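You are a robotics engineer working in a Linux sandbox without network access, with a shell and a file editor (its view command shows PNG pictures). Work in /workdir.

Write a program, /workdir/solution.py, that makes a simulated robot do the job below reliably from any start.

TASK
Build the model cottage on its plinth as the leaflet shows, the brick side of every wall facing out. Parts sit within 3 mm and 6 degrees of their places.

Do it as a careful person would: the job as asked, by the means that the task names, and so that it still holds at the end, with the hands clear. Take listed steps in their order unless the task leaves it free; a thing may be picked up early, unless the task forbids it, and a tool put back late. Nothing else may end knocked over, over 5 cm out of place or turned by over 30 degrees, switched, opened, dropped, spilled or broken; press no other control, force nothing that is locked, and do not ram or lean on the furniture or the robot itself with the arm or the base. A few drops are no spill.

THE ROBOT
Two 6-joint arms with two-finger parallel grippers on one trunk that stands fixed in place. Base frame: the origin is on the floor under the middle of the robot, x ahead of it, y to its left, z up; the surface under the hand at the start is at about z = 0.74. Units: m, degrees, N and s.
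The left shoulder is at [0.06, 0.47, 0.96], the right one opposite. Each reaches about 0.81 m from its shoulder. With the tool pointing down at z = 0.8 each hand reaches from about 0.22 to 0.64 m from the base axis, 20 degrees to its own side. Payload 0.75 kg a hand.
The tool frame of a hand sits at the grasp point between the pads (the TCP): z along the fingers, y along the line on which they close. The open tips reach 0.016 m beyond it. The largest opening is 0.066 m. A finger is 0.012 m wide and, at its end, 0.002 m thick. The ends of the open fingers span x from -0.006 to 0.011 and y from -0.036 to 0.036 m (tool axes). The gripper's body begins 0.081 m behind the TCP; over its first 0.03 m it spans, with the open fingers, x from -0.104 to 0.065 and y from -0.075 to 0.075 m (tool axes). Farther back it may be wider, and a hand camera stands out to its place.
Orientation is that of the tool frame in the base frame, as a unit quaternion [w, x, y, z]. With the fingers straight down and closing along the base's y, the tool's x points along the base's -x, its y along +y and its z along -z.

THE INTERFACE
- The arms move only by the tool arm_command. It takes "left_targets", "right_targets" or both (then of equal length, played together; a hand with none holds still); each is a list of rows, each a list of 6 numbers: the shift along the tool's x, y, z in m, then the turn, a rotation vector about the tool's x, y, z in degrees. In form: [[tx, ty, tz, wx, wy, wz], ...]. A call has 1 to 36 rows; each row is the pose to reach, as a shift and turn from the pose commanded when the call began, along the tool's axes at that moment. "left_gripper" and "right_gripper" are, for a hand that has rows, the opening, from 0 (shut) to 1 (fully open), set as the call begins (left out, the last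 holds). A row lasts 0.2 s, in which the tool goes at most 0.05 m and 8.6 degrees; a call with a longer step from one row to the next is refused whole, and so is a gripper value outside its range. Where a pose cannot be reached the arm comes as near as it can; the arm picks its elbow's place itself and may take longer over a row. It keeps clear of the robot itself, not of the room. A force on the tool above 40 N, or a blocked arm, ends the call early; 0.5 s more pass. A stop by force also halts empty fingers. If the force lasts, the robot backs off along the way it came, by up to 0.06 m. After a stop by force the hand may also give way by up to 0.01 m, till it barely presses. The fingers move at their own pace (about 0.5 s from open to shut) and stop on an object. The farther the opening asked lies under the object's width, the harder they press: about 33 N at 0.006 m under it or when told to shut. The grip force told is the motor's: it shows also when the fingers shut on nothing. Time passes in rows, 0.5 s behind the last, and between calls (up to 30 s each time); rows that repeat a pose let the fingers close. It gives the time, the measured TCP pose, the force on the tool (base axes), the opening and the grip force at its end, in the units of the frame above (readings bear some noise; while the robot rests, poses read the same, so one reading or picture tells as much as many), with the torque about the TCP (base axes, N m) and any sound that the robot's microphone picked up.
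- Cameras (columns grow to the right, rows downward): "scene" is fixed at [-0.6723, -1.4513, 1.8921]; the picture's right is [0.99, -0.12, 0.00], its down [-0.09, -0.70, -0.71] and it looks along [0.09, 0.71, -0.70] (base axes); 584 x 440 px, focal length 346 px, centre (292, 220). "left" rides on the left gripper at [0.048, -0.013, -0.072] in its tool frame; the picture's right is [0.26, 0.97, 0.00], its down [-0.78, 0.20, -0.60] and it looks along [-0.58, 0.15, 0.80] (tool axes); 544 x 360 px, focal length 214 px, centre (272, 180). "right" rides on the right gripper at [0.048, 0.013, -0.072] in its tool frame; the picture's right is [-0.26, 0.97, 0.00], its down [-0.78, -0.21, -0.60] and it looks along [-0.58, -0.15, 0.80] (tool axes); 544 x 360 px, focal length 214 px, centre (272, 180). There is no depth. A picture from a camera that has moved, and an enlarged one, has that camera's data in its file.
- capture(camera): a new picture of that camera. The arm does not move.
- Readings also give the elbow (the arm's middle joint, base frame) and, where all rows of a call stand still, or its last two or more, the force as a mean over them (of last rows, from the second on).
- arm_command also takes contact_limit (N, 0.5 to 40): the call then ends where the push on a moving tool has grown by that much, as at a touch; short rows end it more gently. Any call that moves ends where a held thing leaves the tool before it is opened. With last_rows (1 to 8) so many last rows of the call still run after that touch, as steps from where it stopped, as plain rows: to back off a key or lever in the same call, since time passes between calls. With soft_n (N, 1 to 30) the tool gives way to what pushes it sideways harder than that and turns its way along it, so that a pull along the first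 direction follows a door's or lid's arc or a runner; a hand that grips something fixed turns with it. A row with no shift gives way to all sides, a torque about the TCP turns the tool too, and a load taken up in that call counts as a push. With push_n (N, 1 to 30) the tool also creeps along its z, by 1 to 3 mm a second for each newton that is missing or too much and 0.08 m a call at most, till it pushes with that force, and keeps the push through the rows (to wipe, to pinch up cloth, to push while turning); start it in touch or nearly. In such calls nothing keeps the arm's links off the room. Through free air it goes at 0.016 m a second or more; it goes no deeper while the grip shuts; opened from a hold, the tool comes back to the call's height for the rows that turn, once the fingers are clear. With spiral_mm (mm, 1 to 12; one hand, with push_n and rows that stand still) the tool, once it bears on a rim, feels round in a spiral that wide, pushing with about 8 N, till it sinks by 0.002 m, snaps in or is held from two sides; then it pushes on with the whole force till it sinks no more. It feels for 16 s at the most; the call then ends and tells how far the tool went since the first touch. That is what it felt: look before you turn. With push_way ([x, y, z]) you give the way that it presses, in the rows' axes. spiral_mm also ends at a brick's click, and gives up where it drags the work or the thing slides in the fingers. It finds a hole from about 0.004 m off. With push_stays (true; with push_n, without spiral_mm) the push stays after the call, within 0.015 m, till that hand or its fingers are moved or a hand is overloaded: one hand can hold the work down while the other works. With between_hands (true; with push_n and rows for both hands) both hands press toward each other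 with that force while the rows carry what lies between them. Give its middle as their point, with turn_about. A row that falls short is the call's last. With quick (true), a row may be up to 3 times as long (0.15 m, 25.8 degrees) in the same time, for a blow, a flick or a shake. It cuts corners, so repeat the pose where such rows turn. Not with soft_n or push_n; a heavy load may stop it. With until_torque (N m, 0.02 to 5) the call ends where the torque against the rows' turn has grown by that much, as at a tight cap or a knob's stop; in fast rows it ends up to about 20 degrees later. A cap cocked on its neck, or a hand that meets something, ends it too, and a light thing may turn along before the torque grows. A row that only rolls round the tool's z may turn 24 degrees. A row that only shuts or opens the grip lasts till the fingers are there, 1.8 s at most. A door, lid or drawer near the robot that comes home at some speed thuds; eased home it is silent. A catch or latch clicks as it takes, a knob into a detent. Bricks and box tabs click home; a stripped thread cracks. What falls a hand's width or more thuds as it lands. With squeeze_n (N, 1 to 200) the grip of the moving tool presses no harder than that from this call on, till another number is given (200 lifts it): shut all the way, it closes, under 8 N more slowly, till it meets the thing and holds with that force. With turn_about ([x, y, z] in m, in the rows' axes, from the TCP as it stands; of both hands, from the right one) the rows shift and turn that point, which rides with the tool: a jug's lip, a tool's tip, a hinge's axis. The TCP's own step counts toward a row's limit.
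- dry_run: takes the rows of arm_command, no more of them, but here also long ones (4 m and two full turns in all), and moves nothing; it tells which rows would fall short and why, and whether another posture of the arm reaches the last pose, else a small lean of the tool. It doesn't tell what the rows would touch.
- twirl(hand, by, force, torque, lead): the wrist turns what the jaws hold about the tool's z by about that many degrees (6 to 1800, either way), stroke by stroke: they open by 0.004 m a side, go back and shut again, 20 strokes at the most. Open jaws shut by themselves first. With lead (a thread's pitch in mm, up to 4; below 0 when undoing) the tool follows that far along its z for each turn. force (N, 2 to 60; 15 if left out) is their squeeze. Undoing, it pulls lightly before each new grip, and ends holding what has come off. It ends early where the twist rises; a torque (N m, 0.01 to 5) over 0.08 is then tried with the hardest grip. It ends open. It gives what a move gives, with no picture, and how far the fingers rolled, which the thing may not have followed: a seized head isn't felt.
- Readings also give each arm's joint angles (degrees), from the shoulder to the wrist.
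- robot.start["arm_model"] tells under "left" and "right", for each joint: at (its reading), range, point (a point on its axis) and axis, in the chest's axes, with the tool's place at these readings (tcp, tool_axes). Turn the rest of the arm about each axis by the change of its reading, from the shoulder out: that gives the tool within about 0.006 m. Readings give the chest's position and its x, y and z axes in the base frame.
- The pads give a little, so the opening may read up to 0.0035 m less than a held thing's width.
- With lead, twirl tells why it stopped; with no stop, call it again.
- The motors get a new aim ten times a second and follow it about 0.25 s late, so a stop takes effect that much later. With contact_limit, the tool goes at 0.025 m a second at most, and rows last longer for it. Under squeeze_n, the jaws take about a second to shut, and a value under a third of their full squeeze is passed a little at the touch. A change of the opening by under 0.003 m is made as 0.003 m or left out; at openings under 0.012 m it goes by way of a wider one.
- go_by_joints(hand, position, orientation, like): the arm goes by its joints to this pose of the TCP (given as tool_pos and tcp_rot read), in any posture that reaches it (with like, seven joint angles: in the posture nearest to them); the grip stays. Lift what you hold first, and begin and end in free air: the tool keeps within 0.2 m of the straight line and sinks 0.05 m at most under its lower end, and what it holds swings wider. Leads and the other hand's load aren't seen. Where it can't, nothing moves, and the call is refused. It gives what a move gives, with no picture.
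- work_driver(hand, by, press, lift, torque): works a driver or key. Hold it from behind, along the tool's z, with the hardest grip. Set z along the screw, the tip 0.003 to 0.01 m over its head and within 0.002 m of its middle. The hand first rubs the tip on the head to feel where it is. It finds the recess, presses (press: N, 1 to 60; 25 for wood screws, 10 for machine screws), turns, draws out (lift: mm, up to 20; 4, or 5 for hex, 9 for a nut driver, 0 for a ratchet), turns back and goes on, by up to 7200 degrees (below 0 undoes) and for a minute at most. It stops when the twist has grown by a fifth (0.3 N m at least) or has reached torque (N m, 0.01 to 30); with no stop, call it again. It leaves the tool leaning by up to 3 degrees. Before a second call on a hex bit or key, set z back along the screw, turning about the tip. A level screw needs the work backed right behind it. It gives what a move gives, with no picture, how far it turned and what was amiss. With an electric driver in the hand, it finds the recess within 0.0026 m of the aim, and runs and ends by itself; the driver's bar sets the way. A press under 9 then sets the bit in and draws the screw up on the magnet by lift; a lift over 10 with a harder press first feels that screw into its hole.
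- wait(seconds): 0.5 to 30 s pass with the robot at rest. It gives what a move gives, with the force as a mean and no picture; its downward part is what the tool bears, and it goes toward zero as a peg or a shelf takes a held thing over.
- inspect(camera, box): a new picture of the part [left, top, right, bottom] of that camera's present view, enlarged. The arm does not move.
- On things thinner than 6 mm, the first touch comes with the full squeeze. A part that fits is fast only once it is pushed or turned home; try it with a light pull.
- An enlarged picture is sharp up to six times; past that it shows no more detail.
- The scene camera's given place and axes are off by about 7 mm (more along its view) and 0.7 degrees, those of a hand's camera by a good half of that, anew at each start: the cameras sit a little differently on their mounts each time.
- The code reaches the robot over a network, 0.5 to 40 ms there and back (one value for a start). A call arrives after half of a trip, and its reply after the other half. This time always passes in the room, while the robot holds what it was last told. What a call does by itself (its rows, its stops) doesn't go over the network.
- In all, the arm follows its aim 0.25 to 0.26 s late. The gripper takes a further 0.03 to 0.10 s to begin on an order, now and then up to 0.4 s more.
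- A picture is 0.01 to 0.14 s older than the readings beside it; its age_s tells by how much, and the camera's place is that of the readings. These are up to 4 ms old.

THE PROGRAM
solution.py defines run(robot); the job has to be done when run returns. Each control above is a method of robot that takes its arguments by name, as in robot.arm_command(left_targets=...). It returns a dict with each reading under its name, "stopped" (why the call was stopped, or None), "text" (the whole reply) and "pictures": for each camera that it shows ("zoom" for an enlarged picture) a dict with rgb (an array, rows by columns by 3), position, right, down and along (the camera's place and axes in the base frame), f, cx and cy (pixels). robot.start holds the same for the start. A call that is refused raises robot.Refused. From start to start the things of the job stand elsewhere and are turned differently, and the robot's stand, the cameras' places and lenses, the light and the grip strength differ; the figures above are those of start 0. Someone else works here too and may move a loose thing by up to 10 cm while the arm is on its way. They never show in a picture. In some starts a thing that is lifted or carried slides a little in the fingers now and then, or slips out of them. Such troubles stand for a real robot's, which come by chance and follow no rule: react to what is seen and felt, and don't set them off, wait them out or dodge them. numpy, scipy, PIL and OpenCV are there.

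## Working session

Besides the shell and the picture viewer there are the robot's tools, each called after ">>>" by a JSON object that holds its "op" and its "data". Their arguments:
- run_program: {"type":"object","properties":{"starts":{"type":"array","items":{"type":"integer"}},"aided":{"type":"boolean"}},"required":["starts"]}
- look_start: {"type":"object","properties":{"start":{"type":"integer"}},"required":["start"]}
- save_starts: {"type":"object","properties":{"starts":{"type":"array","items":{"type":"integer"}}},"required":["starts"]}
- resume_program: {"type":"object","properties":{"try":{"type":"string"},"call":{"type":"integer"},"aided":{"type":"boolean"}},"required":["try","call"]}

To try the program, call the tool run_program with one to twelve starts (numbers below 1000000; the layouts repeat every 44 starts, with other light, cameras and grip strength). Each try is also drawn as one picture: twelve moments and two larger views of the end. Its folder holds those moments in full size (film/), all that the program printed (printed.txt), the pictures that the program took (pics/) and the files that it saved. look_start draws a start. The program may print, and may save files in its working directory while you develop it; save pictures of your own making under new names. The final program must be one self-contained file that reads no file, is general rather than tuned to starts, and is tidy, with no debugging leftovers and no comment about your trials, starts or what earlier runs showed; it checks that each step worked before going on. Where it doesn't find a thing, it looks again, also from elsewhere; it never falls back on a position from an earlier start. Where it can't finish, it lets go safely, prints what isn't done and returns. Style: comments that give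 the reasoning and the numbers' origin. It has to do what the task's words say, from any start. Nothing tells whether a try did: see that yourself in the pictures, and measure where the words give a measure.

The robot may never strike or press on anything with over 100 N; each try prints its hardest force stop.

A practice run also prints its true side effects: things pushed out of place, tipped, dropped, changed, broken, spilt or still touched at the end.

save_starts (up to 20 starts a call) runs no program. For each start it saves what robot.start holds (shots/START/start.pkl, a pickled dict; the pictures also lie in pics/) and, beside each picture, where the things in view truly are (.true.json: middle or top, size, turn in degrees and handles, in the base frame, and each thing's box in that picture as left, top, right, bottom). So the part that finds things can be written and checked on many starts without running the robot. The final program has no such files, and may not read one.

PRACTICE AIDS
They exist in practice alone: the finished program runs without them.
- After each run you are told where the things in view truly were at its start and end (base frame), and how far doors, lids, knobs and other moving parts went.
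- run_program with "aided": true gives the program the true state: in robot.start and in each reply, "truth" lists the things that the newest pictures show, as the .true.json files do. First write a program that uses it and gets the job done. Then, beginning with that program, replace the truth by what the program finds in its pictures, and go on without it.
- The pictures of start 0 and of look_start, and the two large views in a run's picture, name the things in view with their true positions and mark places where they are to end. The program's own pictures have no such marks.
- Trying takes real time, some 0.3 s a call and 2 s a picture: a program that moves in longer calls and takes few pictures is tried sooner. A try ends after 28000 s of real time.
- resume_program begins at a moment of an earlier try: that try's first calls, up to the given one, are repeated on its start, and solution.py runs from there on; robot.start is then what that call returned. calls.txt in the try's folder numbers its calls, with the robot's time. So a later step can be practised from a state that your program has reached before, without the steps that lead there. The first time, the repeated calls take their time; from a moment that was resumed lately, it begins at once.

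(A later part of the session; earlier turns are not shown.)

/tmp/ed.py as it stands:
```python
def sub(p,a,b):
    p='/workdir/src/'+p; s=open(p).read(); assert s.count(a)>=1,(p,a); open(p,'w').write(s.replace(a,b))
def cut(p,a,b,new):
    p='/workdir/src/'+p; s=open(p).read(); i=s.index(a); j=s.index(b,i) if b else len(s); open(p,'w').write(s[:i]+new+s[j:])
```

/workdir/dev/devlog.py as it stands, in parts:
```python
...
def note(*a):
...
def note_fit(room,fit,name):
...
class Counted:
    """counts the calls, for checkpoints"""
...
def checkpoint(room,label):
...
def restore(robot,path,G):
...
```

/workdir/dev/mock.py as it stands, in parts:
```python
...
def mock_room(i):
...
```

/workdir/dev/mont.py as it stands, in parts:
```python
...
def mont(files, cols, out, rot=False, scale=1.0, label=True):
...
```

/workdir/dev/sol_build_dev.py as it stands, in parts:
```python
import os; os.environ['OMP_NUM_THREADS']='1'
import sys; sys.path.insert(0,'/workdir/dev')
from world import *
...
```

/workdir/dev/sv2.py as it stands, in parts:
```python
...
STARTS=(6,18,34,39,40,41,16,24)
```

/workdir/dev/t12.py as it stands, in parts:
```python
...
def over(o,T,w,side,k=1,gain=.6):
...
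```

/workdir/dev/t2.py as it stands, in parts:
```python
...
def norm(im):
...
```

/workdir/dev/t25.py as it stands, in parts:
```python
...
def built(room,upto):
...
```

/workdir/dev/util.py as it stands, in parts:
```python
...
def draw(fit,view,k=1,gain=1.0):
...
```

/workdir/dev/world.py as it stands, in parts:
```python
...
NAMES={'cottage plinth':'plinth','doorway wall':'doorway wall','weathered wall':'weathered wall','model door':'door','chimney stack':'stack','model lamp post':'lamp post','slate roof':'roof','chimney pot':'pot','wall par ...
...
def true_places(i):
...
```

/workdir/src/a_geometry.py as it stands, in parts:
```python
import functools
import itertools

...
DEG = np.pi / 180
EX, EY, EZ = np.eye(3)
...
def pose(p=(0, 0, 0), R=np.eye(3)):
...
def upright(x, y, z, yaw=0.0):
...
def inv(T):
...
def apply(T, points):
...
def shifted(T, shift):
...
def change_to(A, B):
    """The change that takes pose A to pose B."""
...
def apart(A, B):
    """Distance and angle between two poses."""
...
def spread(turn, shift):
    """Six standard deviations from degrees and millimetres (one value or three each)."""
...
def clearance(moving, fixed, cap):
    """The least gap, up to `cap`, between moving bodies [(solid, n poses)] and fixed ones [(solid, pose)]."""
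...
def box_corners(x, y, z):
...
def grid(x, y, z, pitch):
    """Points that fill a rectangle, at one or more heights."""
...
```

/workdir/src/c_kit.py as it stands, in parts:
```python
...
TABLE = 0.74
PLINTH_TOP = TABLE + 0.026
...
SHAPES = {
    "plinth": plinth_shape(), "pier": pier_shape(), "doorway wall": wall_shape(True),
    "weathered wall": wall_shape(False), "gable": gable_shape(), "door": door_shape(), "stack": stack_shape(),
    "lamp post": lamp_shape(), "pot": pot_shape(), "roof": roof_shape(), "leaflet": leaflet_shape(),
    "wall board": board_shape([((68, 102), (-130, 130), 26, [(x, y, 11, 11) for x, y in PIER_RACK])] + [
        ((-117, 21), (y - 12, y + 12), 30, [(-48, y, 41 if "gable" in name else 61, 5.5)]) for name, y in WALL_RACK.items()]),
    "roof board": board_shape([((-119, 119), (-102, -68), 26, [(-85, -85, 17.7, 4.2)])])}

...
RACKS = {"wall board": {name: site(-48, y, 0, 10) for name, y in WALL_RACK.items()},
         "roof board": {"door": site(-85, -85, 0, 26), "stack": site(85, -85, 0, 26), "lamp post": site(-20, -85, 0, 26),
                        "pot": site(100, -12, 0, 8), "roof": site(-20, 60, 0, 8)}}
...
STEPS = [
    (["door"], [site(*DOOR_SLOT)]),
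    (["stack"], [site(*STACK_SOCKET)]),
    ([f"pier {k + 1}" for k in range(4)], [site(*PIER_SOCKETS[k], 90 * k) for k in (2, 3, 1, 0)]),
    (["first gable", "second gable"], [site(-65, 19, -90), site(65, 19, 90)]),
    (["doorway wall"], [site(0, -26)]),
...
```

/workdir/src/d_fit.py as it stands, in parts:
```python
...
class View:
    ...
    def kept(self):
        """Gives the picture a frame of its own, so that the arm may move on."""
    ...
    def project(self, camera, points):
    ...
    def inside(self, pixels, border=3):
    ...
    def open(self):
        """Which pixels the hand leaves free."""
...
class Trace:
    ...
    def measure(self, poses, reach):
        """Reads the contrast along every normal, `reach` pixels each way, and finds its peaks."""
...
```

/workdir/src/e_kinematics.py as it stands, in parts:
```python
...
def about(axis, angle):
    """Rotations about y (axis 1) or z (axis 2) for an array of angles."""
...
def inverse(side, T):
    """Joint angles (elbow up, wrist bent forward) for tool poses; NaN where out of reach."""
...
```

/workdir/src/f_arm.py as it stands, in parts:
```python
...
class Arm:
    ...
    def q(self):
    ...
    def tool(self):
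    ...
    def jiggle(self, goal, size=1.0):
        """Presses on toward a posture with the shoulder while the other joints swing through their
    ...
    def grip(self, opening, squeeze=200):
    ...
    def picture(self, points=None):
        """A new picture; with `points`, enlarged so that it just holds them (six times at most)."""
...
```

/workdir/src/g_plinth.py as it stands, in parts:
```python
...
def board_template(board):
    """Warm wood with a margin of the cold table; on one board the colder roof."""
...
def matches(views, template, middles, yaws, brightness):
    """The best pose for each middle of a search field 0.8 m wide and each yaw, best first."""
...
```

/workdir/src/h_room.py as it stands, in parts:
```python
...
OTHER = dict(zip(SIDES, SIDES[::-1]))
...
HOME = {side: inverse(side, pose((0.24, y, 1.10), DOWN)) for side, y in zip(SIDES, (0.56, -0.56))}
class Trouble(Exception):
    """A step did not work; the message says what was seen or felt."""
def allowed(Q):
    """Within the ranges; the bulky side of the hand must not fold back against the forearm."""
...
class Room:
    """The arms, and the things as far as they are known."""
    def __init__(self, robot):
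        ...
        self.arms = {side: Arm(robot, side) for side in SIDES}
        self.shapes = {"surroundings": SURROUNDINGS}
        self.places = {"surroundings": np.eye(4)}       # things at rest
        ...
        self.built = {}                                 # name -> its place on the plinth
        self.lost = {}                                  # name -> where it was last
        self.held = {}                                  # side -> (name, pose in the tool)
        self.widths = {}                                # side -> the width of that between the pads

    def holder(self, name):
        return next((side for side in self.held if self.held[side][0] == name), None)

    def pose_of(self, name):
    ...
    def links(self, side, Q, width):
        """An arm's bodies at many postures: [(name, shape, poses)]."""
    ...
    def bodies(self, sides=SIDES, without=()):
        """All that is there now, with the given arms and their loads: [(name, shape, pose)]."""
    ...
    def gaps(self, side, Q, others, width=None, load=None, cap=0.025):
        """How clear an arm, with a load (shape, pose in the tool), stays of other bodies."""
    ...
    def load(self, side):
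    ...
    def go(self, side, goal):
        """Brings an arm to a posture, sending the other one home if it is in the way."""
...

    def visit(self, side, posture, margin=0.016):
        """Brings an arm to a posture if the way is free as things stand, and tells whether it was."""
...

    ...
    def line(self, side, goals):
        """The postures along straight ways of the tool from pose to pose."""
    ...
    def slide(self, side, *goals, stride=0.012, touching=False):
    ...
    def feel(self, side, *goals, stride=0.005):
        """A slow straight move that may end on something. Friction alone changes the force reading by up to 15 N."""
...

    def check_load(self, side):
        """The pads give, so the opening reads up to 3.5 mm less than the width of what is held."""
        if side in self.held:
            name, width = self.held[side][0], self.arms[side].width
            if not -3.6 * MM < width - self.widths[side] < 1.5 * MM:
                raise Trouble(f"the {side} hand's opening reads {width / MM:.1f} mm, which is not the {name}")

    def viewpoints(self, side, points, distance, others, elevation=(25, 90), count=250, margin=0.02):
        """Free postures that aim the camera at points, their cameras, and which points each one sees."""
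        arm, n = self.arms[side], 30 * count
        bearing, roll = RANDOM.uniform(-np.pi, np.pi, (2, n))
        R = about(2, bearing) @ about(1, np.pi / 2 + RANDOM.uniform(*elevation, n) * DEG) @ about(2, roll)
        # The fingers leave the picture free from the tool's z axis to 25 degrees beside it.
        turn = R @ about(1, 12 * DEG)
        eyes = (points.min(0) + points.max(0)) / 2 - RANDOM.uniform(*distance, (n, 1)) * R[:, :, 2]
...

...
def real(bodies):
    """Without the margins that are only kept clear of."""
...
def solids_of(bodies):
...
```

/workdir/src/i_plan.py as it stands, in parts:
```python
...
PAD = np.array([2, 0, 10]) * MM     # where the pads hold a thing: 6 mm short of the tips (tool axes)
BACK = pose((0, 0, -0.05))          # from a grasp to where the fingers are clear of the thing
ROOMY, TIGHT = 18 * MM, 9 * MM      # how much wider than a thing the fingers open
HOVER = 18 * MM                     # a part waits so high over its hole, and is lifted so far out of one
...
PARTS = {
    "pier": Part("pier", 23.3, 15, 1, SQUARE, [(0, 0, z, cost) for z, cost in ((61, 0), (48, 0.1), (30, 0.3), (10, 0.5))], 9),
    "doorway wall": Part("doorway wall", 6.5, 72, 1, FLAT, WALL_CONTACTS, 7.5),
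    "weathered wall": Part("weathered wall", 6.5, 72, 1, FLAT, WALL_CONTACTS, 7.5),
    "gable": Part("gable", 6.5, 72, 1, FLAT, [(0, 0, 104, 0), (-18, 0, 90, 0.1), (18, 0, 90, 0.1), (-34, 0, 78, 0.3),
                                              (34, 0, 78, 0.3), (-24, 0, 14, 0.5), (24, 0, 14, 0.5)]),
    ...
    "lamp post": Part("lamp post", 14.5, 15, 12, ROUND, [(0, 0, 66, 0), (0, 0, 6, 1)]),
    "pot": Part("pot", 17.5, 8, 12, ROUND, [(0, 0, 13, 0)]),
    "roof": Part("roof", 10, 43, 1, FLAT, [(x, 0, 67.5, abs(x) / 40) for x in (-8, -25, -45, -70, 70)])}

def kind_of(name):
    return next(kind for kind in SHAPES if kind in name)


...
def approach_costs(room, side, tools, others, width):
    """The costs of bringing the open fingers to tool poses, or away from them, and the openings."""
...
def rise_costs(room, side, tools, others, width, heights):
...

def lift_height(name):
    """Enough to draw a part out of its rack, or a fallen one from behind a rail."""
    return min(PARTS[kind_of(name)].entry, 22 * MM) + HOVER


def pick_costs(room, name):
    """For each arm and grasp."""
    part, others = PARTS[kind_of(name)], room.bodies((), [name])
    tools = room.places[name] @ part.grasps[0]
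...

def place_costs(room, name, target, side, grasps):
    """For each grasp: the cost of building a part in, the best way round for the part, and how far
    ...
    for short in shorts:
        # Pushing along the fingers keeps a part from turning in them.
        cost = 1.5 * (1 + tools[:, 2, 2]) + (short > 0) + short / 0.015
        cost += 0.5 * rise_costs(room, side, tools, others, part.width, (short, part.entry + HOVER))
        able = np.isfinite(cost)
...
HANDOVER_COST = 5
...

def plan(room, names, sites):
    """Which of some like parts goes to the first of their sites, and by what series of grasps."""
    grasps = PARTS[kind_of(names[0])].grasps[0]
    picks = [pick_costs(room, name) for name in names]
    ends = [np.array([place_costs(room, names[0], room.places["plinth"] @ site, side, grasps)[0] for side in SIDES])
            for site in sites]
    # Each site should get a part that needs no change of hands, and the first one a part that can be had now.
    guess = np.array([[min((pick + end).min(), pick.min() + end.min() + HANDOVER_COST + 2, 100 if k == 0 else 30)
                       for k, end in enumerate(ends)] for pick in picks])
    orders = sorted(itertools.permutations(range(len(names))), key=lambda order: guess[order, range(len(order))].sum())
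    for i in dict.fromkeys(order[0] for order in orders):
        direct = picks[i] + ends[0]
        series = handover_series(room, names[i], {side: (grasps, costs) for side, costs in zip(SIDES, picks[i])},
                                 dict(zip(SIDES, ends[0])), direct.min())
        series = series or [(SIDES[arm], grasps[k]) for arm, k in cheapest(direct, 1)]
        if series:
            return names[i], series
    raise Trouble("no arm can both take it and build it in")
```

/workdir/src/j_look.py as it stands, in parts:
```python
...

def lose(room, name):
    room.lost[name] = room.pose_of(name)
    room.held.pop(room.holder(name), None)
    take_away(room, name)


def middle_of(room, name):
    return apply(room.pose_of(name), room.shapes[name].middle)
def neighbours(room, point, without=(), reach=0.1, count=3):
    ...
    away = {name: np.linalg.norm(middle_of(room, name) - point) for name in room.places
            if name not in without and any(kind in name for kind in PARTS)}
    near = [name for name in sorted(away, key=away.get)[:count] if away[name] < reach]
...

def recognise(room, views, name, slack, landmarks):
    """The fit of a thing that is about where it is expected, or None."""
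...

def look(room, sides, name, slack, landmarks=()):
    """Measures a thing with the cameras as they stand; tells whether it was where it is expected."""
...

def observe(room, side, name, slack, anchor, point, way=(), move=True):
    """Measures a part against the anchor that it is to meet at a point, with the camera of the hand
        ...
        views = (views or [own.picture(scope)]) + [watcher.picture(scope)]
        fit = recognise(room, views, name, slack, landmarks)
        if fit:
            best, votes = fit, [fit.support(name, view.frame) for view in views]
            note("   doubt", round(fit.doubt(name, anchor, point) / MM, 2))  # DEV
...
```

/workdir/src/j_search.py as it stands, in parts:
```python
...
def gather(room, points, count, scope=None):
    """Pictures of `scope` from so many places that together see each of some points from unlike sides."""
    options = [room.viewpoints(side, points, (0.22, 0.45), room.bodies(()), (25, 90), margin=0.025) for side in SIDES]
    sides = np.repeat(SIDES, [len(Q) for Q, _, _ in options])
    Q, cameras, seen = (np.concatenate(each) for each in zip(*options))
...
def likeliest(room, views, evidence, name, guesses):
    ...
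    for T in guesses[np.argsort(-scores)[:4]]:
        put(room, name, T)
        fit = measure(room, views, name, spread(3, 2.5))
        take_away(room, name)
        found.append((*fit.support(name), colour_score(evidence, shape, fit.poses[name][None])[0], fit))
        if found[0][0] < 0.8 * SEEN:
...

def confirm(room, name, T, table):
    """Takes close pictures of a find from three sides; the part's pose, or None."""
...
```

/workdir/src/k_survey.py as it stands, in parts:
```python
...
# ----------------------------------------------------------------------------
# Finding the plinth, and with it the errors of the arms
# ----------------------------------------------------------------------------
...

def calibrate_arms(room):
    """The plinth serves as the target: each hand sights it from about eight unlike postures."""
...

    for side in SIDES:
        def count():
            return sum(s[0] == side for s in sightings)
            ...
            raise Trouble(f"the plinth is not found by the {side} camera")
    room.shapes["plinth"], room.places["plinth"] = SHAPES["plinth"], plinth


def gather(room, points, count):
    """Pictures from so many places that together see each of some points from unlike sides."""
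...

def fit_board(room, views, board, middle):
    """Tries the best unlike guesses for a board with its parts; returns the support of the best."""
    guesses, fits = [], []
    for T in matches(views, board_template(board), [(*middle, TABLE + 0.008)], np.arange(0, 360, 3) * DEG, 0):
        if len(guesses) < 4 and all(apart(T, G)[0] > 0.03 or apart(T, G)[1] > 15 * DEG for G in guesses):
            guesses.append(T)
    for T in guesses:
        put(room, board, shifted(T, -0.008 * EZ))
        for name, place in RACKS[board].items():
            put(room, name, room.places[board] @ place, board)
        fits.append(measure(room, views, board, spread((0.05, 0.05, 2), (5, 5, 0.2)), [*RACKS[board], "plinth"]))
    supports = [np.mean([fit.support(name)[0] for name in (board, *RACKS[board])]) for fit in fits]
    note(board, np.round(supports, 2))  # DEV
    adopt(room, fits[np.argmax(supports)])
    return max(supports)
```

```bash
cd /workdir/dev; cat > /tmp/e1.py <<'E'
import sys; sys.path.insert(0,'/workdir/dev')
from ed import *
cut('k_survey.py','# Finding the plinth, and with it','def calibrate_arms','''# Getting to know the arms' errors and where things are, and finding them again after a trouble
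# ----------------------------------------------------------------------------
AHEAD = upright(0.46, 0, PLINTH_TOP)        # the middle of what both arms reach


@contextlib.contextmanager
def keeping_high(room):
    """While things may lie where they are not known to, the hands stay over them all."""
    if "plinth" in room.places:
        room.go_home()
    room.shapes["unknown"], room.places["unknown"] = UNKNOWN, np.eye(4)
    try:
        yield
    finally:
        del room.places["unknown"]


''')
sub('k_survey.py','''    room.shapes["plinth"], room.places["plinth"] = SHAPES["plinth"], plinth''','''    put(room, "plinth", plinth)''')
sub('k_survey.py','''    for side in SIDES:
        def count():''','''    room.go_home()
    for side in SIDES:
        def count():''')
cut('k_survey.py','def gather(',None,'''def fit_board(room, views, board, middle):
    """Tries the best unlike guesses for a board with the parts in its racks, and tells whether one fits."""
    racked, tried = [name for name in RACKS[board] if room.bases.get(name) == board or name in room.lost], []
    for T in matches(views, board_template(board), [(*middle, TABLE + 0.008)], np.arange(0, 360, 3) * DEG, 0):
        if len(tried) < 4 and all(apart(T, G)[0] > 0.03 or apart(T, G)[1] > 15 * DEG for G in tried):
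            tried.append(T)
            trial = room.imagined()
            put(trial, board, shifted(T, -0.008 * EZ))
            for name in racked:
                put(trial, name, trial.places[board] @ RACKS[board][name], board)
            fit = measure(trial, views, board, spread((0.05, 0.05, 2), (5, 5, 0.2)), [*racked, "plinth"])
            support = np.mean([fit.support(name)[0] for name in (board, *racked)])
            note(board, round(support, 2), fit.poses[board][:3, 3])  # DEV
            if support > SEEN:
                room.__dict__.update(trial.__dict__)
                adopt(room, fit, board)
                return True
    return False


def find_board(room, board):
    """The boards lie at the two sides of the plinth; the one with the walls is looked for on the left first."""
    for way in np.array([1, -1, 1, -1]) * (1 if board == "wall board" else -1):
        middle = room.places["plinth"][:2, 3] + (0, 0.28 * way)
        views = gather(room, np.r_[middle, TABLE] + grid((-0.18, 0.18), (-0.18, 0.18), 0.01, 0.045), 3)
        if fit_board(room, views, board, middle):
            return
    raise Trouble(f"the {board} is not found")


def find_leaflet(room):
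    """The leaflet stands behind the kit and leaves the hands little room there. If it cannot be
    measured, it counts as standing 2 cm nearer than the guess."""
    guess = room.places["outskirts"] @ upright(0.29, 0, 0, -90 * DEG)
    put(room, "leaflet", guess)
    views = gather(room, apply(guess, SHAPES["leaflet"].edges[::3, 0] + (0, -0.01, 0.01)), 3, surround(room, "leaflet", 0.04))
    fit = recognise(room, views, "leaflet", spread((0.3, 0.3, 2), (20, 10, 1)), BASES)
    room.places["leaflet"] = fit.poses["leaflet"] if fit else shifted(guess, -0.02 * EX)


def survey(room):
    with keeping_high(room):
        calibrate_arms(room)
        for board in RACKS:
            find_board(room, board)
        room.shapes["outskirts"] = OUTSKIRTS
        room.places["outskirts"] = pose(np.mean([room.places[board][:3, 3] for board in RACKS], 0))
        find_leaflet(room)
''')
sub('a_geometry.py','import functools\n','import contextlib\nimport copy\nimport functools\n')
sub('h_room.py','''        self.lost = {}                                  # name -> where it was last
''','''        self.lost = dict.fromkeys(NAMES)                # name -> where it was last, if it has been seen
''')
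sub('h_room.py','''    def holder(self, name):''','''    def imagined(self):
        """A copy, to try out a guess in."""
        twin = copy.copy(self)
        twin.__dict__.update({key: dict(value) for key, value in vars(self).items() if isinstance(value, dict)})
        return twin

    def holder(self, name):''')
sub('h_room.py','''    def visit(self, side''','''    def go_home(self):
        for side in sorted(SIDES, key=lambda side: -self.arms[side].tool[2, 3]):
            self.go(side, HOME[side])

    def visit(self, side''')
open('/workdir/src/c_kit.py','a').write('NAMES = [name for names, _ in STEPS for name in names]\n')
E
python /tmp/e1.py; cat > t41.py <<'E'
from sv2 import *
for s in STARTS:
    d=load(s); P,S=true_places(s); D=d['plinth']@inv(P['plinth'])
    room=mock_room(s); room.places={'surroundings':np.eye(4)}; put(room,'plinth',d['plinth'])
    for k,n,sg in (('left','wall board',1),('right','roof board',-1)):
        t=time.time(); ok=fit_board(room,d[k],n,d['plinth'][:2,3]+[0,.3*sg])
        print(s,n,ok,(change_to(D@P[n],room.places[n])/spread(1,1))[2:5].round(1),round(time.time()-t,1),end=' | ')
    mid=np.mean([room.places[b][:3,3] for b in RACKS],0)
    guess=pose(mid)@upright(.29,0,0,-90*DEG); put(room,'leaflet',guess)
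    views=d['left']+d['right']+d['piers']
    views=sorted(views,key=lambda v:-v.inside(v.project(v.tool@v.mount,apply(guess,SHAPES['leaflet'].edges[:,0]))[0]).sum())[:3]
    f=measure(room,views,'leaflet',spread((.3,.3,2),(20,10,1)),BASES)
    print(f.support('leaflet'),change_to(guess,f.poses['leaflet'])/spread(1,1))
    if s in (16,24,39,40): mont([draw(f,v,gain=1.1) for v in views],3,f'/tmp/lf{s}.png')
mont([f'/tmp/lf{s}.png' for s in (16,24,39,40)],1,'/tmp/lf.png',scale=.8)
E
OMP_NUM_THREADS=1 python t41.py
```

```text
6 wall board True [-0.6  3.4  1.8] 2.9 | 6 roof board True [-0.1 -2.1  0.8] 6.0 | (0.47354892645495017, 149) [ 0.54 -0.1  -0.89  9.35 -2.66  0.4 ]
18 wall board True [ 0.1 -1.6  0.5] 3.4 | 18 roof board True [-0.3 -1.8 -1.7] 5.8 | (0.6962411335451301, 144) [ 0.19  0.01 -0.62 -8.64  4.86  1.15]
34 wall board True [ 0.1  2.4 -0.5] 3.5 | 34 roof board True [-0.9 -1.5 -0.8] 5.7 | (0.5767864086992902, 176) [ 0.28  0.36  0.39 -3.6  13.65 -1.76]
39 wall board True [-0.4  3.2  1.3] 3.6 | 39 roof board True [-0.7 -3.3 -0.5] 6.0 | (0.605689451677208, 165) [-0.04  0.28 -0.56 15.92 -0.56 -2.4 ]
40 wall board True [ 0.1 -1.4  0.1] 4.6 | 40 roof board True [-0.   1.2  0.5] 6.5 | (0.775300738694203, 91) [ 0.23  0.34 -0.34 11.71  7.14  2.55]
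41 wall board True [ 0.3 -0.5  0.8] 5.5 | 41 roof board True [ 0.6 -1.2 -0.6] 5.8 | (0.768056339899806, 154) [ -0.06   0.05  -1.07   4.77 -22.49   1.1 ]
16 wall board True [-0.4  2.3  0.8] 2.8 | 16 roof board True [-0.3 -3.7 -1.5] 6.1 | (0.5508256698854881, 187) [-0.33  0.2   3.98  2.88  3.89  2.1 ]
24 wall board True [-0.5  3.4 -0.1] 4.0 | 24 roof board True [-0.1 -2.5 -1.5] 6.6 | (0.8761863539057376, 85) [ 0.12  0.06  3.86 13.76 -7.81  0.83]
```

View /tmp/lf.png

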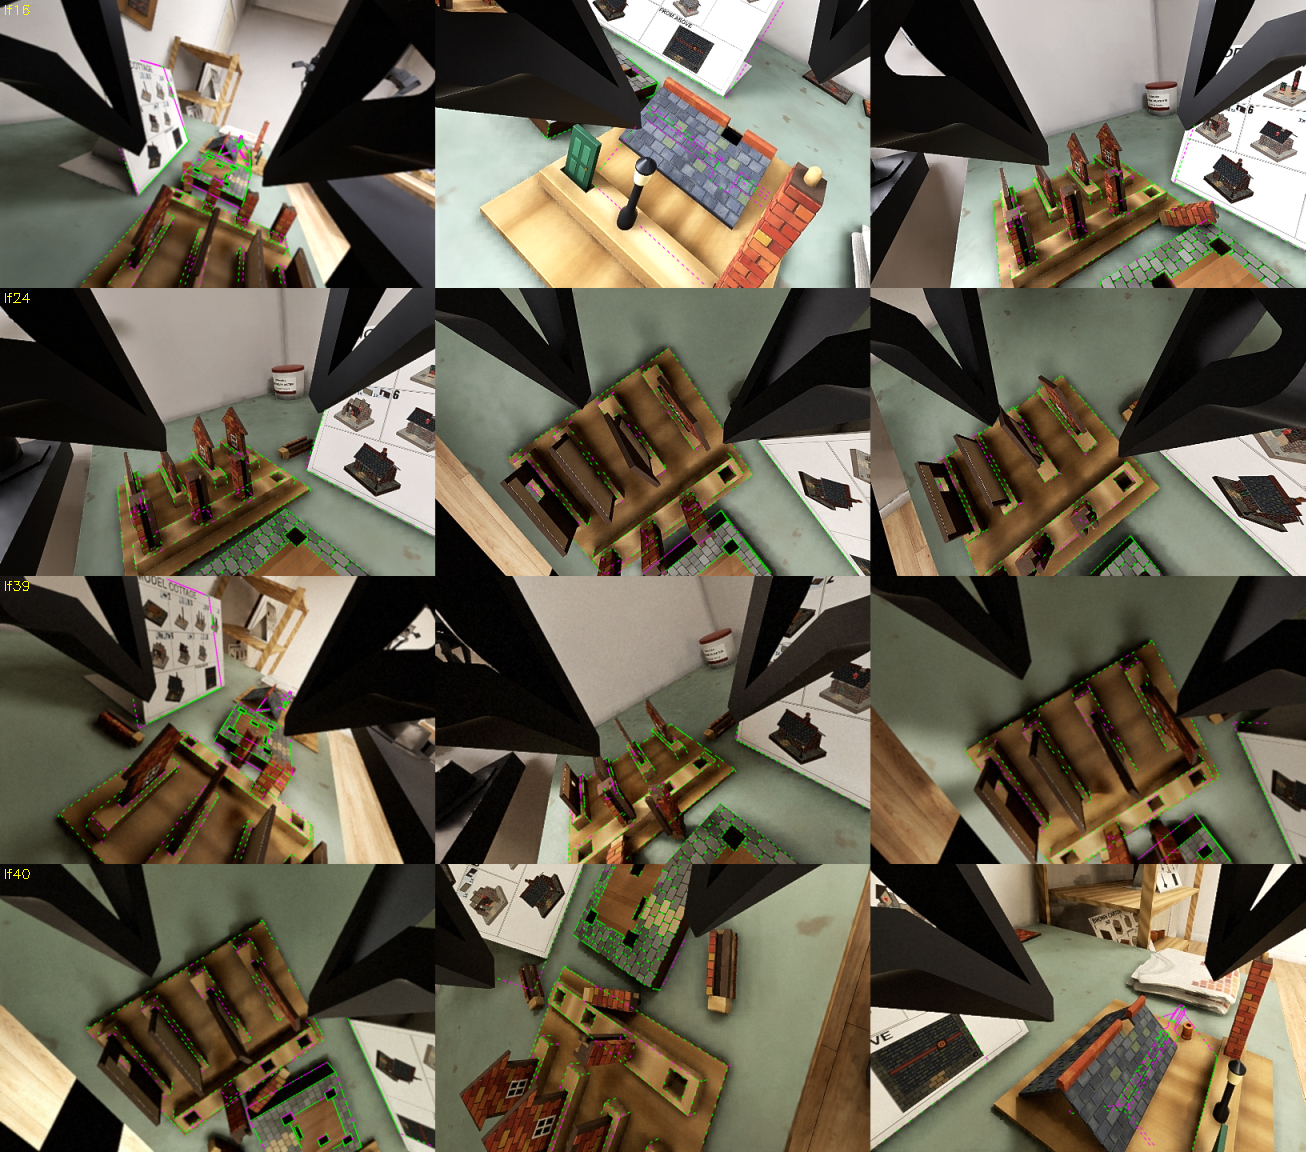

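```bash
cd /workdir/dev; cat > /tmp/e2.py <<'E'
import sys; sys.path.insert(0,'/workdir/dev')
from ed import *
sub('i_plan.py','''    return next(kind for kind in SHAPES if kind in name)
''','''    return name if name in SHAPES else next(kind for kind in SHAPES if kind in name)


def part_of(name):
    return PARTS[kind_of(name)]
''')
for f in ('i_plan.py','j_look.py','j_search.py'):
    s=open('/workdir/src/'+f).read()
    s=s.replace('PARTS[kind_of(name)].','part_of(name).').replace('= PARTS[kind_of(name)],','= part_of(name),').replace('PARTS[kind_of(names[0])]','part_of(names[0])')
    open('/workdir/src/'+f,'w').write(s)
sub('j_look.py','name not in without and any(kind in name for kind in PARTS)}','name in NAMES and name not in without}')
sub('i_plan.py','"pot", 17.5, 8,','"pot", 17.5, 10,')
sub('i_plan.py','"roof", 10, 43,','"roof", 10, 46,')
cut('i_plan.py','def lift_height','def place_costs','''def lift_height(room, name):
    """Enough to draw a part out of its place on the plinth, out of its rack, or from behind a rail."""
    entry = part_of(name).entry
    return (entry if room.bases.get(name) == "plinth" else min(entry, 22 * MM)) + HOVER


def pick_costs(room, name):
    """For each arm and grasp. A part that another one lies on had better wait."""
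    part, others, lift = part_of(name), room.bodies((), [name]), lift_height(room, name)
    tools = room.places[name] @ part.grasps[0]
    loose = [body for body in others if body[0] in NAMES and body[0] not in room.bases]
    rising = solids_of([(name, part.shape, shifted(room.places[name], np.outer([0.012, 0.025], EZ)))])
    covered = bool(loose) and clearance(rising, solids_of(loose), 0.01).min() <= 0
    return np.array([4 * covered + part.grasps[1] + approach_costs(room, side, tools, others, part.width)[0] +
                     0.5 * rise_costs(room, side, tools, others, part.width, (0, lift)) for side in SIDES])


''')
sub('i_plan.py','''        cost = 1.5 * (1 + tools[:, 2, 2]) + (short > 0) + short / 0.015
''','''        cost = 1.5 * (1 + tools[:, 2, 2]) + (short > 0) + short / 0.015 + 0.4 * (np.arange(len(tools)) >= len(grasps))
''')
sub('i_plan.py','''        # Pushing along the fingers keeps a part from turning in them.
''','''        # Pushing along the fingers keeps a part from turning in them; nor is it turned round without need.
''')
cut('i_plan.py','def plan(',None,'''def plan(room, names, sites):
    """Which of some like parts goes to the first of their sites, and by what series of grasps.
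    After troubles the costs are blurred, so that another way gets its turn."""
    grasps = part_of(names[0]).grasps[0]

    def blurred(costs):
        return costs + RANDOM.exponential(0.5 * room.setbacks, costs.shape)

    ends = [blurred(np.array([place_costs(room, names[0], room.places["plinth"] @ site, side, grasps)[0] for side in SIDES]))
            for site in sites]
    for side, (name, grasp) in room.held.items():
        direct = place_costs(room, name, room.places["plinth"] @ sites[0], side, inv(grasp)[None])[0][0]
        series = handover_series(room, name, {side: (inv(grasp)[None], np.zeros(1))}, dict(zip(SIDES, ends[0])), direct)
        if series or np.isfinite(direct):
            return name, series or [(side, inv(grasp))]
        raise Trouble(f"the {name} cannot be built in as it is held")
    picks = [blurred(pick_costs(room, name)) for name in names]
    # Each site should get a part that needs no change of hands, and the first one a part that can be had now.
    guess = np.array([[min((pick + end).min(), pick.min() + end.min() + HANDOVER_COST + 2, 100 if k == 0 else 30)
                       for k, end in enumerate(ends)] for pick in picks])
    orders = sorted(itertools.permutations(range(len(names))), key=lambda order: guess[order, range(len(order))].sum())
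    for i in dict.fromkeys(order[0] for order in orders):
        direct = picks[i] + ends[0]
        series = handover_series(room, names[i], {side: (grasps, costs) for side, costs in zip(SIDES, picks[i])},
                                 dict(zip(SIDES, ends[0])), direct.min())
        series = series or [(SIDES[arm], grasps[k]) for arm, k in cheapest(direct, 1)]
        if series:
            return names[i], series
    raise Trouble(f"no arm can both take the {names[0]} and build it in")
''')
sub('h_room.py','''        self.widths = {}                                # side -> the width of that between the pads
''','''        self.widths = {}                                # side -> the opening read when it was gripped
        self.setbacks = 0                               # troubles since the last part went in
''')
cut('h_room.py','    def check_load','    def viewpoints','''    def check_load(self, side):
        """The thinnest part, the door, reads 3.7 mm between the pads."""
        if side in self.held:
            name, width = self.held[side][0], self.arms[side].width
            change, self.widths[side] = width - self.widths[side], width
            if width < 2 * MM:
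                grasp = self.held.pop(side)[1]
                if not self.holder(name):
                    self.lost[name] = self.arms[side].tool @ grasp
                raise Trouble(f"the {name} has left the {side} hand")
            if abs(change) > 2 * MM:
                raise Trouble(f"the {name} has shifted in the {side} hand")

''')
cut('j_look.py','def lose(','def middle_of','''def lose(room, name):
    room.lost[name] = room.places[name]
    take_away(room, name)


''')
cut('j_look.py','def recognise','def look(','''def recognise(room, views, name, slack, landmarks, guesses=(None,)):
    """The fit of a thing that is about where it is expected, or at one of some guesses; or None."""
    for factor in (1, 3):
        fit = max((measure(room, views, name, slack * factor, landmarks, guess) for guess in guesses),
                  key=lambda f: np.prod(f.support(name)) / (f.support(name)[1] + 10))
        support, count = fit.support(name)
        note_fit(room, fit, name)  # DEV
        if support > SEEN and count >= 12:
            return fit
    return None


''')
sub('j_look.py','def observe(room, side, name, slack, anchor, point, way=(), move=True):','def observe(room, side, name, slack, anchor, point, way=(), move=True, guesses=(None,)):')
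sub('j_look.py','''        fit = recognise(room, views, name, slack, landmarks)
        if fit:
            best, votes''','''        fit = recognise(room, views, name, slack, landmarks, guesses)
        if fit:
            best, votes''')
# search
sub('j_search.py','''    options = [room.viewpoints(side, points, (0.22, 0.45), room.bodies(()), (25, 90), margin=0.025) for side in SIDES]
    sides = np.repeat(SIDES, [len(Q) for Q, _, _ in options])''','''    free = [side for side in SIDES if side not in room.held]
    options = [room.viewpoints(side, points, (0.22, 0.5), room.bodies(()), (25, 90), margin=0.025) for side in free]
    sides = np.repeat(free, [len(Q) for Q, _, _ in options])''')
cut('j_search.py','def confirm(',None,'''def confirm(room, name, guesses, table):
    """Takes close pictures of a find from three sides; the part's pose, or None."""
    put(room, name, guesses[0])
    try:
        views = gather(room, skin(room, name, count=60)[0], 3, surround(room, name, 0.025))
    finally:
        take_away(room, name)
    return likeliest(room, views, [Evidence(room, view, table) for view in views], name, guesses)


def search(room, names, middle, reach, hints):
    """Looks for some like parts within `reach` of a spot on the table, first upright at the poses
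    `hints`. Tells whether all have been found."""
    shape, views = SHAPES[kind_of(names[0])], []
    area, twins = middle[:2, None] + [-reach, reach], lookalikes(shape)

    def missing():
        return [name for name in names if name not in room.places]

    def identify(guess, turns):
        name = missing()[0]
        T = likeliest(room, views, evidence, name, guess @ turns)
        T = None if T is None else confirm(room, name, T @ turns, table)
        if T is not None:
            put(room, name, T)
            for each in evidence:
                each.add([(name, shape, T)])
        return T is not None

    def unlike_any(T, spots):
        return all(np.linalg.norm(apply(T, shape.middle) - spot) > 0.012 for spot in spots)

    for count in (6, 4):
        points = grid(*area, TABLE + 0.03, reach / 5.5)
        views += align(room, gather(room, points, count), points.mean(0))
        table, misses = table_colour(views), []
        evidence = [Evidence(room, view, table) for view in views]
        for T in hints:
            if (missing() and unlike_any(T, [middle_of(room, name) for name in NAMES if name in room.places])
                    and colour_score(evidence, shape, T @ twins).max() > 0):
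                identify(T, twins[twins[:, 2, 2] > 0.9])
        while missing() and len(misses) < 3:
            fresh = [T for T in proposals(evidence, shape, area)[0] if unlike_any(T, misses)]
            if not fresh:
                break
            if not identify(fresh[0], twins):
                misses.append(apply(fresh[0], shape.middle))
        if not missing():
            return True
    return False
''')
sub('j_search.py','''        put(room, name, T)
        fit = measure(room, views, name, spread(3, 2.5))
        take_away(room, name)
''','''        trial = room.imagined()
        put(trial, name, T)
        fit = measure(trial, views, name, spread(3, 2.5))
''')
sub('j_search.py','''    put(room, name, guesses[0])
    try:
        views = gather(room, skin(room, name, count=60)[0], 3, surround(room, name, 0.025))
    finally:
        take_away(room, name)
''','''    trial = room.imagined()
    put(trial, name, guesses[0])
    views = gather(trial, skin(trial, name, count=60)[0], 3, surround(trial, name, 0.025))
''')
E
python /tmp/e2.py
cat >> ../src/k_survey.py <<'E'


def free_sites(room, name):
    """The places on the plinth that are left for a part."""
    names, sites = next(step for step in STEPS if name in step[0])
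    return [site for site in sites if all(apart(site, room.built[n])[0] > MM for n in names if n in room.built)]


def judge(room, name, T, sites, limit):
    """Counts a part at pose T as built if it sits at one of some sites, within a share of the
    3 mm and 6 degrees that are allowed; else as lying where it does."""
    part, plinth, base = part_of(name), room.places["plinth"], room.bases.get(name)
    take_away(room, name)
    put(room, name, T, base)
    for site in (site @ turn for site in sites for turn in part.turns):
        off = inv(plinth @ site) @ T
        distance = np.linalg.norm(apply(off, part.shape.middle) - part.shape.middle)
        angle = np.arccos(min(off[2, 2], 1)) if len(part.turns) > 4 else apart(np.eye(4), off)[1]
        if distance < limit * 3 * MM and angle < limit * 6 * DEG:
            put(room, name, plinth @ site, "plinth")
            room.built[name] = site
            break
    note("judge", name, name in room.built, min((change_to(plinth @ s @ t, T) / spread(1, 1) for s in sites for t in part.turns), key=np.linalg.norm))  # DEV
    return name in room.built


def find_lost(room):
    """Searches for every part whose place is not known: where it was last, then round each base."""
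    for names, _ in STEPS:
        names = [name for name in names if name in room.lost]
        if not names:
            continue
        sites = free_sites(room, names[0])
        racks = [room.places[board] @ T for board in RACKS for name, T in RACKS[board].items() if kind_of(name) == kind_of(names[0])]
        racks = racks or [room.places["wall board"] @ site(x, y, 0, 26) for x, y in PIER_RACK]
        hints = racks + [room.places["plinth"] @ T for T in sites if room.lost[names[0]] is not None]
        # Piers that have fallen out of their rack lie up to 0.2 m from its middle.
        areas = [(T[:3, 3], 0.16) for T in map(room.lost.get, names) if T is not None] or [(np.mean(racks, 0)[:3, 3], 0.22)]
        with keeping_high(room):
            if not any(search(room, names, *area, hints) for area in areas + [(room.places[base][:3, 3], 0.25) for base in BASES]):
                raise Trouble(f"the {next(name for name in names if name in room.lost)} is not found")
        for name in names:
            judge(room, name, room.places[name], free_sites(room, name) or sites, 0.75)


def review(room, bases):
    """Looks whether the parts on and round some bases are still where they were."""
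    with keeping_high(room):
        for base in bases:
            names = [name for name in NAMES if name in room.places and base == room.bases.get(name, min(
                BASES, key=lambda b: np.linalg.norm(middle_of(room, b) - middle_of(room, name))))]
            on = [name for name in names if name in room.bases]
            views = gather(room, np.concatenate([skin(room, name, count=20)[0] for name in (base, *names)]), 4,
                           np.concatenate([surround(room, name) for name in (base, *names)]))
            fit = recognise(room, views, base, BASE_SLACK, on)
            if not fit:
                raise Trouble(f"the {base} is not where it was")
            adopt(room, fit, base)
            for view in views:
                view.tool, view.slack = fit.poses[view.frame], HAND_SLACK / 3
            for name in names:
                fit = measure(room, views, name, LOOSE_SLACK, [base])
                note_fit(room, fit, name)  # DEV
                support, count = fit.support(name)
                if count < 40:      # hidden, and so out of harm's way
                    continue
                T = room.places[base] @ inv(fit.poses[base]) @ fit.poses[name]
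                if support < SEEN:
                    lose(room, name)
                elif name in room.built:
                    judge(room, name, T, [room.built[name]], 1.0)
                else:
                    room.places[name] = T
E
cat > ../src/l_build.py <<'E'
from k_survey import *  # DEV

# ----------------------------------------------------------------------------
# Taking, handing over and building in
# ----------------------------------------------------------------------------
STACK_TOP = np.array([*STACK_SOCKET, 153]) * MM


def close_on(room, side, name, grasp, sides, slack, landmarks=()):
    """From before a thing: measures it, goes to it and shuts the fingers."""
    arm, width = room.arms[side], part_of(name).width
    for _ in range(3):
        if not look(room, sides, name, slack, landmarks):
            raise Trouble(f"the {name} is not where it was")
        tool = room.pose_of(name) @ grasp
        distance, angle = apart(arm.tool, tool @ BACK)
        if distance < 9 * MM and angle < 5 * DEG:
            break
        room.slide(side, tool @ BACK)
    for _ in range(2):      # a short correction scatters more than a new approach does
        room.slide(side, tool @ pose(0.55 * BACK[:3, 3]))
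        room.feel(side, tool, stride=0.008)
        note("close", name, change_to(tool, arm.tool) / spread(1, 1), arm.force)  # DEV
        if apart(arm.tool, tool)[0] < 3 * MM:
            break
    else:
        raise Trouble(f"the {side} hand met something on its way to the {name}")
    opening = arm.width
    arm.grip(0)
    if not -3.5 * MM < arm.width - width < 1.5 * MM:     # the pads give by up to 3.5 mm
        found = arm.width
        arm.grip(opening)
        raise Trouble(f"the {side} hand shut to {found / MM:.1f} mm, which is not the {name}")
    room.held[side], room.widths[side] = (name, inv(grasp)), arm.width


def pick(room, name, side, grasp):
    arm, tool, lift = room.arms[side], room.places[name] @ grasp, lift_height(room, name)
    arm.grip(approach_costs(room, side, tool[None], room.bodies((), [name]), part_of(name).width)[1][0])
    room.go(side, inverse(side, tool @ BACK))
    close_on(room, side, name, grasp, [side], LOOSE_SLACK, neighbours(room, middle_of(room, name), [name]))
    take_away(room, name)
    if room.feel(side, shifted(arm.tool, EZ * lift)):
        raise Trouble(f"the {name} is caught")
    note("lifted", name, arm.width, arm.force)  # DEV


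def hand_over(room, name, giver, take):
    taker, opening = OTHER[giver], part_of(name).width + TIGHT + 3 * MM
    posture = meeting(room, name, giver, inv(room.held[giver][1]), take)
    if posture is None:
        raise Trouble(f"the hands cannot meet with the {name}")
    room.go(giver, posture)
    room.arms[taker].grip(opening)
    room.go(taker, inverse(taker, room.pose_of(name) @ take @ BACK))
    close_on(room, taker, name, take, SIDES, GRIP_SLACK)
    note("both hold", room.arms[giver].force, room.arms[taker].force)  # DEV
    room.arms[giver].grip(opening)
    del room.held[giver]
    room.slide(giver, room.arms[giver].tool @ BACK)
    room.check_load(taker)


def let_go(room, side, base=None):
    """Opens the fingers as far as there is room, and draws them back."""
    arm, name = room.arms[side], room.held[side][0]
    T = room.pose_of(name)
    arm.grip(approach_costs(room, side, arm.tool[None], room.bodies((), [name]), part_of(name).width)[1][0])
    del room.held[side]
    put(room, name, T, base)
    room.slide(side, arm.tool @ BACK, touching=True)


def insert(room, name, side, site):
    """Builds in the part that a hand holds, while the other hand's camera watches."""
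    arm, part, lean = room.arms[side], part_of(name), np.zeros(3)
    # The roof and the pot go over the stack, which stands loosely: they are aimed at its top
    # as it is seen, and not pressed on it.
    anchor = "stack" if name in ("roof", "pot") else "plinth"

    def placing():
        return [x[0] for x in place_costs(room, name, room.places["plinth"] @ site, side, inv(room.held[side][1])[None])]

    def target(height):
        return shifted(room.places["plinth"] @ site, EZ * height + lean)

    def tool(height):
        return target(height) @ inv(room.held[side][1])

    def press(height):
        """Whether the part goes down to so high over its seat. The arm is soft: each millimetre
        that it falls short presses with one or two newtons."""
        room.feel(side, tool(height))
        for size in (1, 2, None) if anchor == "plinth" else (None,):
            note("  press", size, round(height / MM), change_to(tool(height), arm.tool) / spread(1, 1), arm.force)  # DEV
            if arm.tool[2, 3] - tool(height)[2, 3] < 2.5 * MM:
                return True
            if size:
                arm.jiggle(room.line(side, [tool(height)])[-1], size)
                room.check_load(side)
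        return False

    _, turn, short = placing()
    site = site @ turn
    room.go(side, inverse(side, tool(part.entry + HOVER)))
    way = inverse(side, np.array([tool(part.entry + HOVER), tool(part.entry), tool(short), tool(short) @ BACK]))
    way = [("unknown", shape, T) for q in way for _, shape, T in room.links(side, q, part.width + ROOMY)]
    point = apply(target(part.entry), EZ * part.shape.corners[:, 2].min())
    point = point if anchor == "plinth" else apply(room.places["plinth"], STACK_TOP)
    entering = part.entry - np.array([8] if anchor == "plinth" else [5, 9.5]) * MM
    for attempt in range(8):
        fit = observe(room, side, name, GRIP_SLACK, anchor, point, way, move=attempt % 3 == 0)
        if not fit:
            raise Trouble(f"the {name} is not seen in the hand")
        if anchor == "stack":
            top = apply(fit.poses["stack"], STACK_TOP * EZ) - apply(fit.poses["plinth"], STACK_TOP)
            lean = top * [1, 1, 0]
        distance, angle = apart(room.pose_of(name), target(part.entry + HOVER))
        note("hover", name, "lean", lean / MM, change_to(target(part.entry + HOVER), room.pose_of(name)) / spread(1, 1))  # DEV
        if not np.isfinite(placing()[0]):
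            raise Trouble(f"the {name} has shifted in the hand")
        # The arm's errors change with its posture, so a long correction is looked at again.
        if distance < 9 * MM and angle < 3 * DEG:
            room.slide(side, tool(part.entry + 4 * MM))
            if all(map(press, entering)):
                break
            room.slide(side, shifted(arm.tool, EZ * (tool(part.entry + HOVER) - arm.tool)[2, 3]), touching=True)
        else:
            room.slide(side, tool(part.entry + HOVER))
    else:
        raise Trouble(f"the {name} does not go into its place")
    short = placing()[2]
    all(map(press, np.arange(short - 0.5 * MM, entering[-1] - 2 * MM, 0.022)[::-1]))
    note("seat", short, change_to(tool(short), arm.tool) / spread(1, 1), arm.force)  # DEV
    left = room.pose_of(name)[2, 3] - target(0)[2, 3]
    let_go(room, side, "plinth")
    # A part that was let go short of its seat may have stuck anywhere on its way down.
    room.places[name] = target(0)
    guesses = [target(height) for height in np.arange(0, max(left, 0) + 4 * MM, 6 * MM)]
    if not observe(room, side, name, spread(2, 1.5), anchor, apply(target(0), part.shape.middle), move=False, guesses=guesses):
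        raise Trouble(f"the {name} is not seen in its place")
    if not judge(room, name, room.places[name], [site], 0.75):
        raise Trouble(f"the {name} does not sit right")


def build(room, names, sites):
    """Fills the first of some sites with one of some like parts."""
    name, series = plan(room, names, sites)
    note("plan", name, [(s, (apply(g, PAD) / MM).round(), g[:3, 2]) for s, g in series])  # DEV
    if not room.held:
        pick(room, name, *series[0])
    for (giver, _), (_, take) in zip(series, series[1:]):
        hand_over(room, name, giver, take)
    checkpoint(room, "holding " + name)  # DEV
    insert(room, name, series[-1][0], sites[0])
E
cat > ../src/m_main.py <<'E'
from l_build import *  # DEV

# ----------------------------------------------------------------------------
# The job, and getting over troubles
# ----------------------------------------------------------------------------


def draw_back(room):
    """Takes the hands out of whatever they are close to: empty fingers backward, a load straight up."""
    for side in sorted(SIDES, key=lambda side: side in room.held):
        arm = room.arms[side]
        for _ in range(4):
            if room.gaps(side, arm.q[None], room.bodies([OTHER[side]]), load=room.load(side))[0] > 0.015:
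                break
            with contextlib.suppress(Trouble):
                room.feel(side, shifted(arm.tool, 0.03 * EZ) if side in room.held else arm.tool @ pose(-0.03 * EZ))


def remeasure_grip(room, side):
    """Shows a held part to the other hand, high over the kit. It may have swung about the pads,
    or have been taken for a lookalike."""
    name, grasp = room.held[side]
    if not any(room.visit(side, q, 0.03) for q in meeting_postures(side)[:5]):
        return
    views, T, shape = [], room.pose_of(name), room.shapes[name]
    scope = apply(T, shape.middle) + box_corners(*[(-shape.bounds.radius, shape.bounds.radius)] * 3)
    for _ in range(3):
        eyes = [(view.tool @ view.mount)[:3, 3] for view in views]
        watch(room, OTHER[side], [(*skin(room, name), 1.0)], room.bodies([side]), eyes)
        views.append(room.arms[OTHER[side]].picture(scope).kept())
    views.append(room.arms[side].picture(scope))
    swings = [pose(PAD, rot(EY * angle * DEG)) @ pose(-PAD) for angle in range(-90, 91, 15)]
    guesses = [room.arms[side].tool @ swing @ grasp for swing in swings] + list(T @ lookalikes(shape)[1:])
    fit = recognise(room, views, name, 2 * GRIP_SLACK, (), guesses)
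    if fit:
        adopt(room, fit, name)


def set_down(room, side):
    """Lowers a held part on to a free spot of the table, on its broadest side that the hand allows, and lets go."""
    name, grasp = room.held[side]
    shape, n, others = room.shapes[name], 3000, room.bodies(())
    turns = Rotation.create_group("O").as_matrix()[RANDOM.integers(24, size=n)]
    T = pose(RANDOM.uniform((0.26, -0.6, 0), (0.6, 0.6, 0), (n, 3)), about(2, RANDOM.uniform(0, 7, n)) @ turns)
    heights = T[:, 2, :3] @ shape.corners.T
    T[:, 2, 3] = TABLE - heights.min(1)
    tools = T @ inv(grasp)
    costs = approach_costs(room, side, tools, others, part_of(name).width)[0] + 30 * np.ptp(heights, axis=1)
    free = clearance(solids_of([(name, shape, T)]), solids_of(real(others)), 0.03) > 0.02
    on_table = T[:, 0, 3] > room.places["outskirts"][0, 3] - 0.18 + shape.bounds.radius
    for k in cheapest(np.where(free & on_table, costs, np.inf), 20):
        above = inverse(side, shifted(tools[k], 0.04 * EZ))
        if allowed(above) and room.visit(side, above):
            room.feel(side, shifted(tools[k], -3 * MM * EZ))
            let_go(room, side)
            return
    raise Trouble(f"there is no place to put the {name} down")


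def recover(room):
    """After a trouble nothing is taken on trust."""
    draw_back(room)
    for side in list(room.held):
        remeasure_grip(room, side)
    review(room, BASES)


def work(room):
    """Goes on from wherever things stand, till the cottage is built and has been looked over."""
    while True:
        find_lost(room)
        steps = [[name for name in names if name not in room.built] for names, _ in STEPS]
        names = next((names for names in steps if names), None)
        if names:
            checkpoint(room, "before " + names[0])  # DEV
            for side in [side for side in room.held if room.held[side][0] not in names]:
                set_down(room, side)
            build(room, names, free_sites(room, names[0]))
            room.setbacks = 0
        else:
            review(room, ["plinth"])
            if len(room.built) == len(NAMES):
                return


def finish(room):
    """Leaves the hands empty and clear, and says how far the job has got."""
    for side in list(room.held):
        with contextlib.suppress(Trouble, room.robot.Refused):
            draw_back(room)
            set_down(room, side)
    with contextlib.suppress(Trouble, room.robot.Refused):
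        draw_back(room)
        room.go_home()
    missing = [name for name in NAMES if name not in room.built]
    print("Not built in: " + ", ".join(missing) + "." if missing else "The cottage is built.")


def run(robot):
    room = Room(robot)
    room = dev_start(robot, globals())  # DEV
    for attempt in range(20):
        try:
            if "leaflet" not in room.places:
                survey(room)
            elif attempt:
                recover(room)
            work(room)
            break
        except (Trouble, robot.Refused) as trouble:
            print(f"Trouble: {trouble}.")
            note("TROUBLE", trouble); checkpoint(room, "trouble")  # DEV
            room.setbacks += 1
            if room.setbacks > 5:
                break
    finish(room)
E
cat >> devlog.py <<'E'
def dev_start(robot,G):
    if not robot.start.get('t'): return G['Room'](Counted(robot))
    path=open('/workdir/dev/resume.txt').read().strip()
    return restore(Counted(robot,int(path.split('/')[-1][:-4])),path,G)
E
cat > make.py <<'E'
"""concatenates src into solution.py; 'dev' keeps the logging"""
import sys,glob,re
dev='dev' in sys.argv
out=[]
for f in sorted(glob.glob('/workdir/src/?_*.py')):
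    pass
order='a_geometry b_shape c_kit c_robot d_fit e_kinematics f_arm g_plinth h_room i_plan j_look j_search k_survey l_build m_main'.split()
for n in order:
    L=open(f'/workdir/src/{n}.py').read().split('\n')
    L=[l for l in L if not(l.endswith('# DEV') and (l.startswith('from ') or not dev))]
    out.append('\n'.join(L).strip('\n'))
head=open('/workdir/src/head.txt').read()
if dev: head+="import sys; sys.path[:0]=['/workdir/dev','/workdir/src']\nfrom devlog import *\n"
open(sys.argv[2] if len(sys.argv)>2 else '/workdir/solution.py','w').write(head+'\n\n\n'.join(out)+'\n')
E
cat > ../src/head.txt <<'E'
"""Builds the model cottage on its plinth, in the order of the leaflet.

The arms are soft and their readings are degrees off, so everything rests on the hands' cameras:
models of the parts are fitted to the edges in their pictures. The plinth first serves to calibrate
the arms. Then each part is measured before it is gripped, again over its place (with the other hand
watching from the side), and once more when it has been let go. After any trouble the robot draws
back, looks the whole kit over, searches for what is missing and goes on from there.
"""
E
python make.py dev; OMP_NUM_THREADS=1 python t41.py; python -m pyflakes ../solution.py 2>&1 | grep -v "may be undefined" | head
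```

```text
6 wall board True [-0.6  3.4  1.8] 3.9 | 6 roof board True [-0.4 -1.8  0.8] 6.8 | (0.36449952952476256, 153) [-0.16 -0.12  0.01  9.45 -2.78 -0.76]
18 wall board True [ 0.2 -1.3  0.4] 5.0 | 18 roof board True [-0.2 -1.3 -0.9] 6.4 | (0.6825966457610682, 140) [-0.02  0.29 -0.85 -9.39 -1.3   2.05]
34 wall board True [ 0.1  2.4 -0.4] 4.0 | 34 roof board True [-0.7 -1.6  0.1] 6.4 | (0.5659304053524034, 170) [ -0.3    0.16  -0.4   -5.67 -11.35  -0.04]
39 wall board True [-0.5  3.2  0.8] 3.9 | 39 roof board True [-0.8 -1.9  0.4] 6.2 | (0.656181591940992, 161) [ -0.12   0.2   -0.7   12.61 -18.48   0.26]
40 wall board True [ 0.1 -1.3 -0.1] 5.1 | 40 roof board True [-0.2  0.3 -0.3] 6.2 | (0.6344673433623907, 92) [-0.16 -0.11 -0.09 13.75 -3.88 -0.79]
41 wall board True [ 0.3 -0.5  0.9] 4.1 | 41 roof board True [0.8 1.3 0.3] 5.6 | (0.776235339894796, 137) [ -0.09   0.05  -1.11   3.66 -14.63   0.93]
16 wall board True [-0.4  2.1  0.7] 4.5 | 16 roof board True [-0.4 -1.4 -0. ] 4.2 | (0.5867669775421598, 185) [-0.83  0.1   3.42  2.2   9.55  1.87]
24 wall board True [-0.5  3.3 -0.1] 3.5 | 24 roof board True [-0.1 -1.7 -1.4] 5.5 | (0.827735109007684, 85) [ 0.14  0.13  3.83 12.82  0.46  0.86]
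python3.13: No module named pyflakes
```

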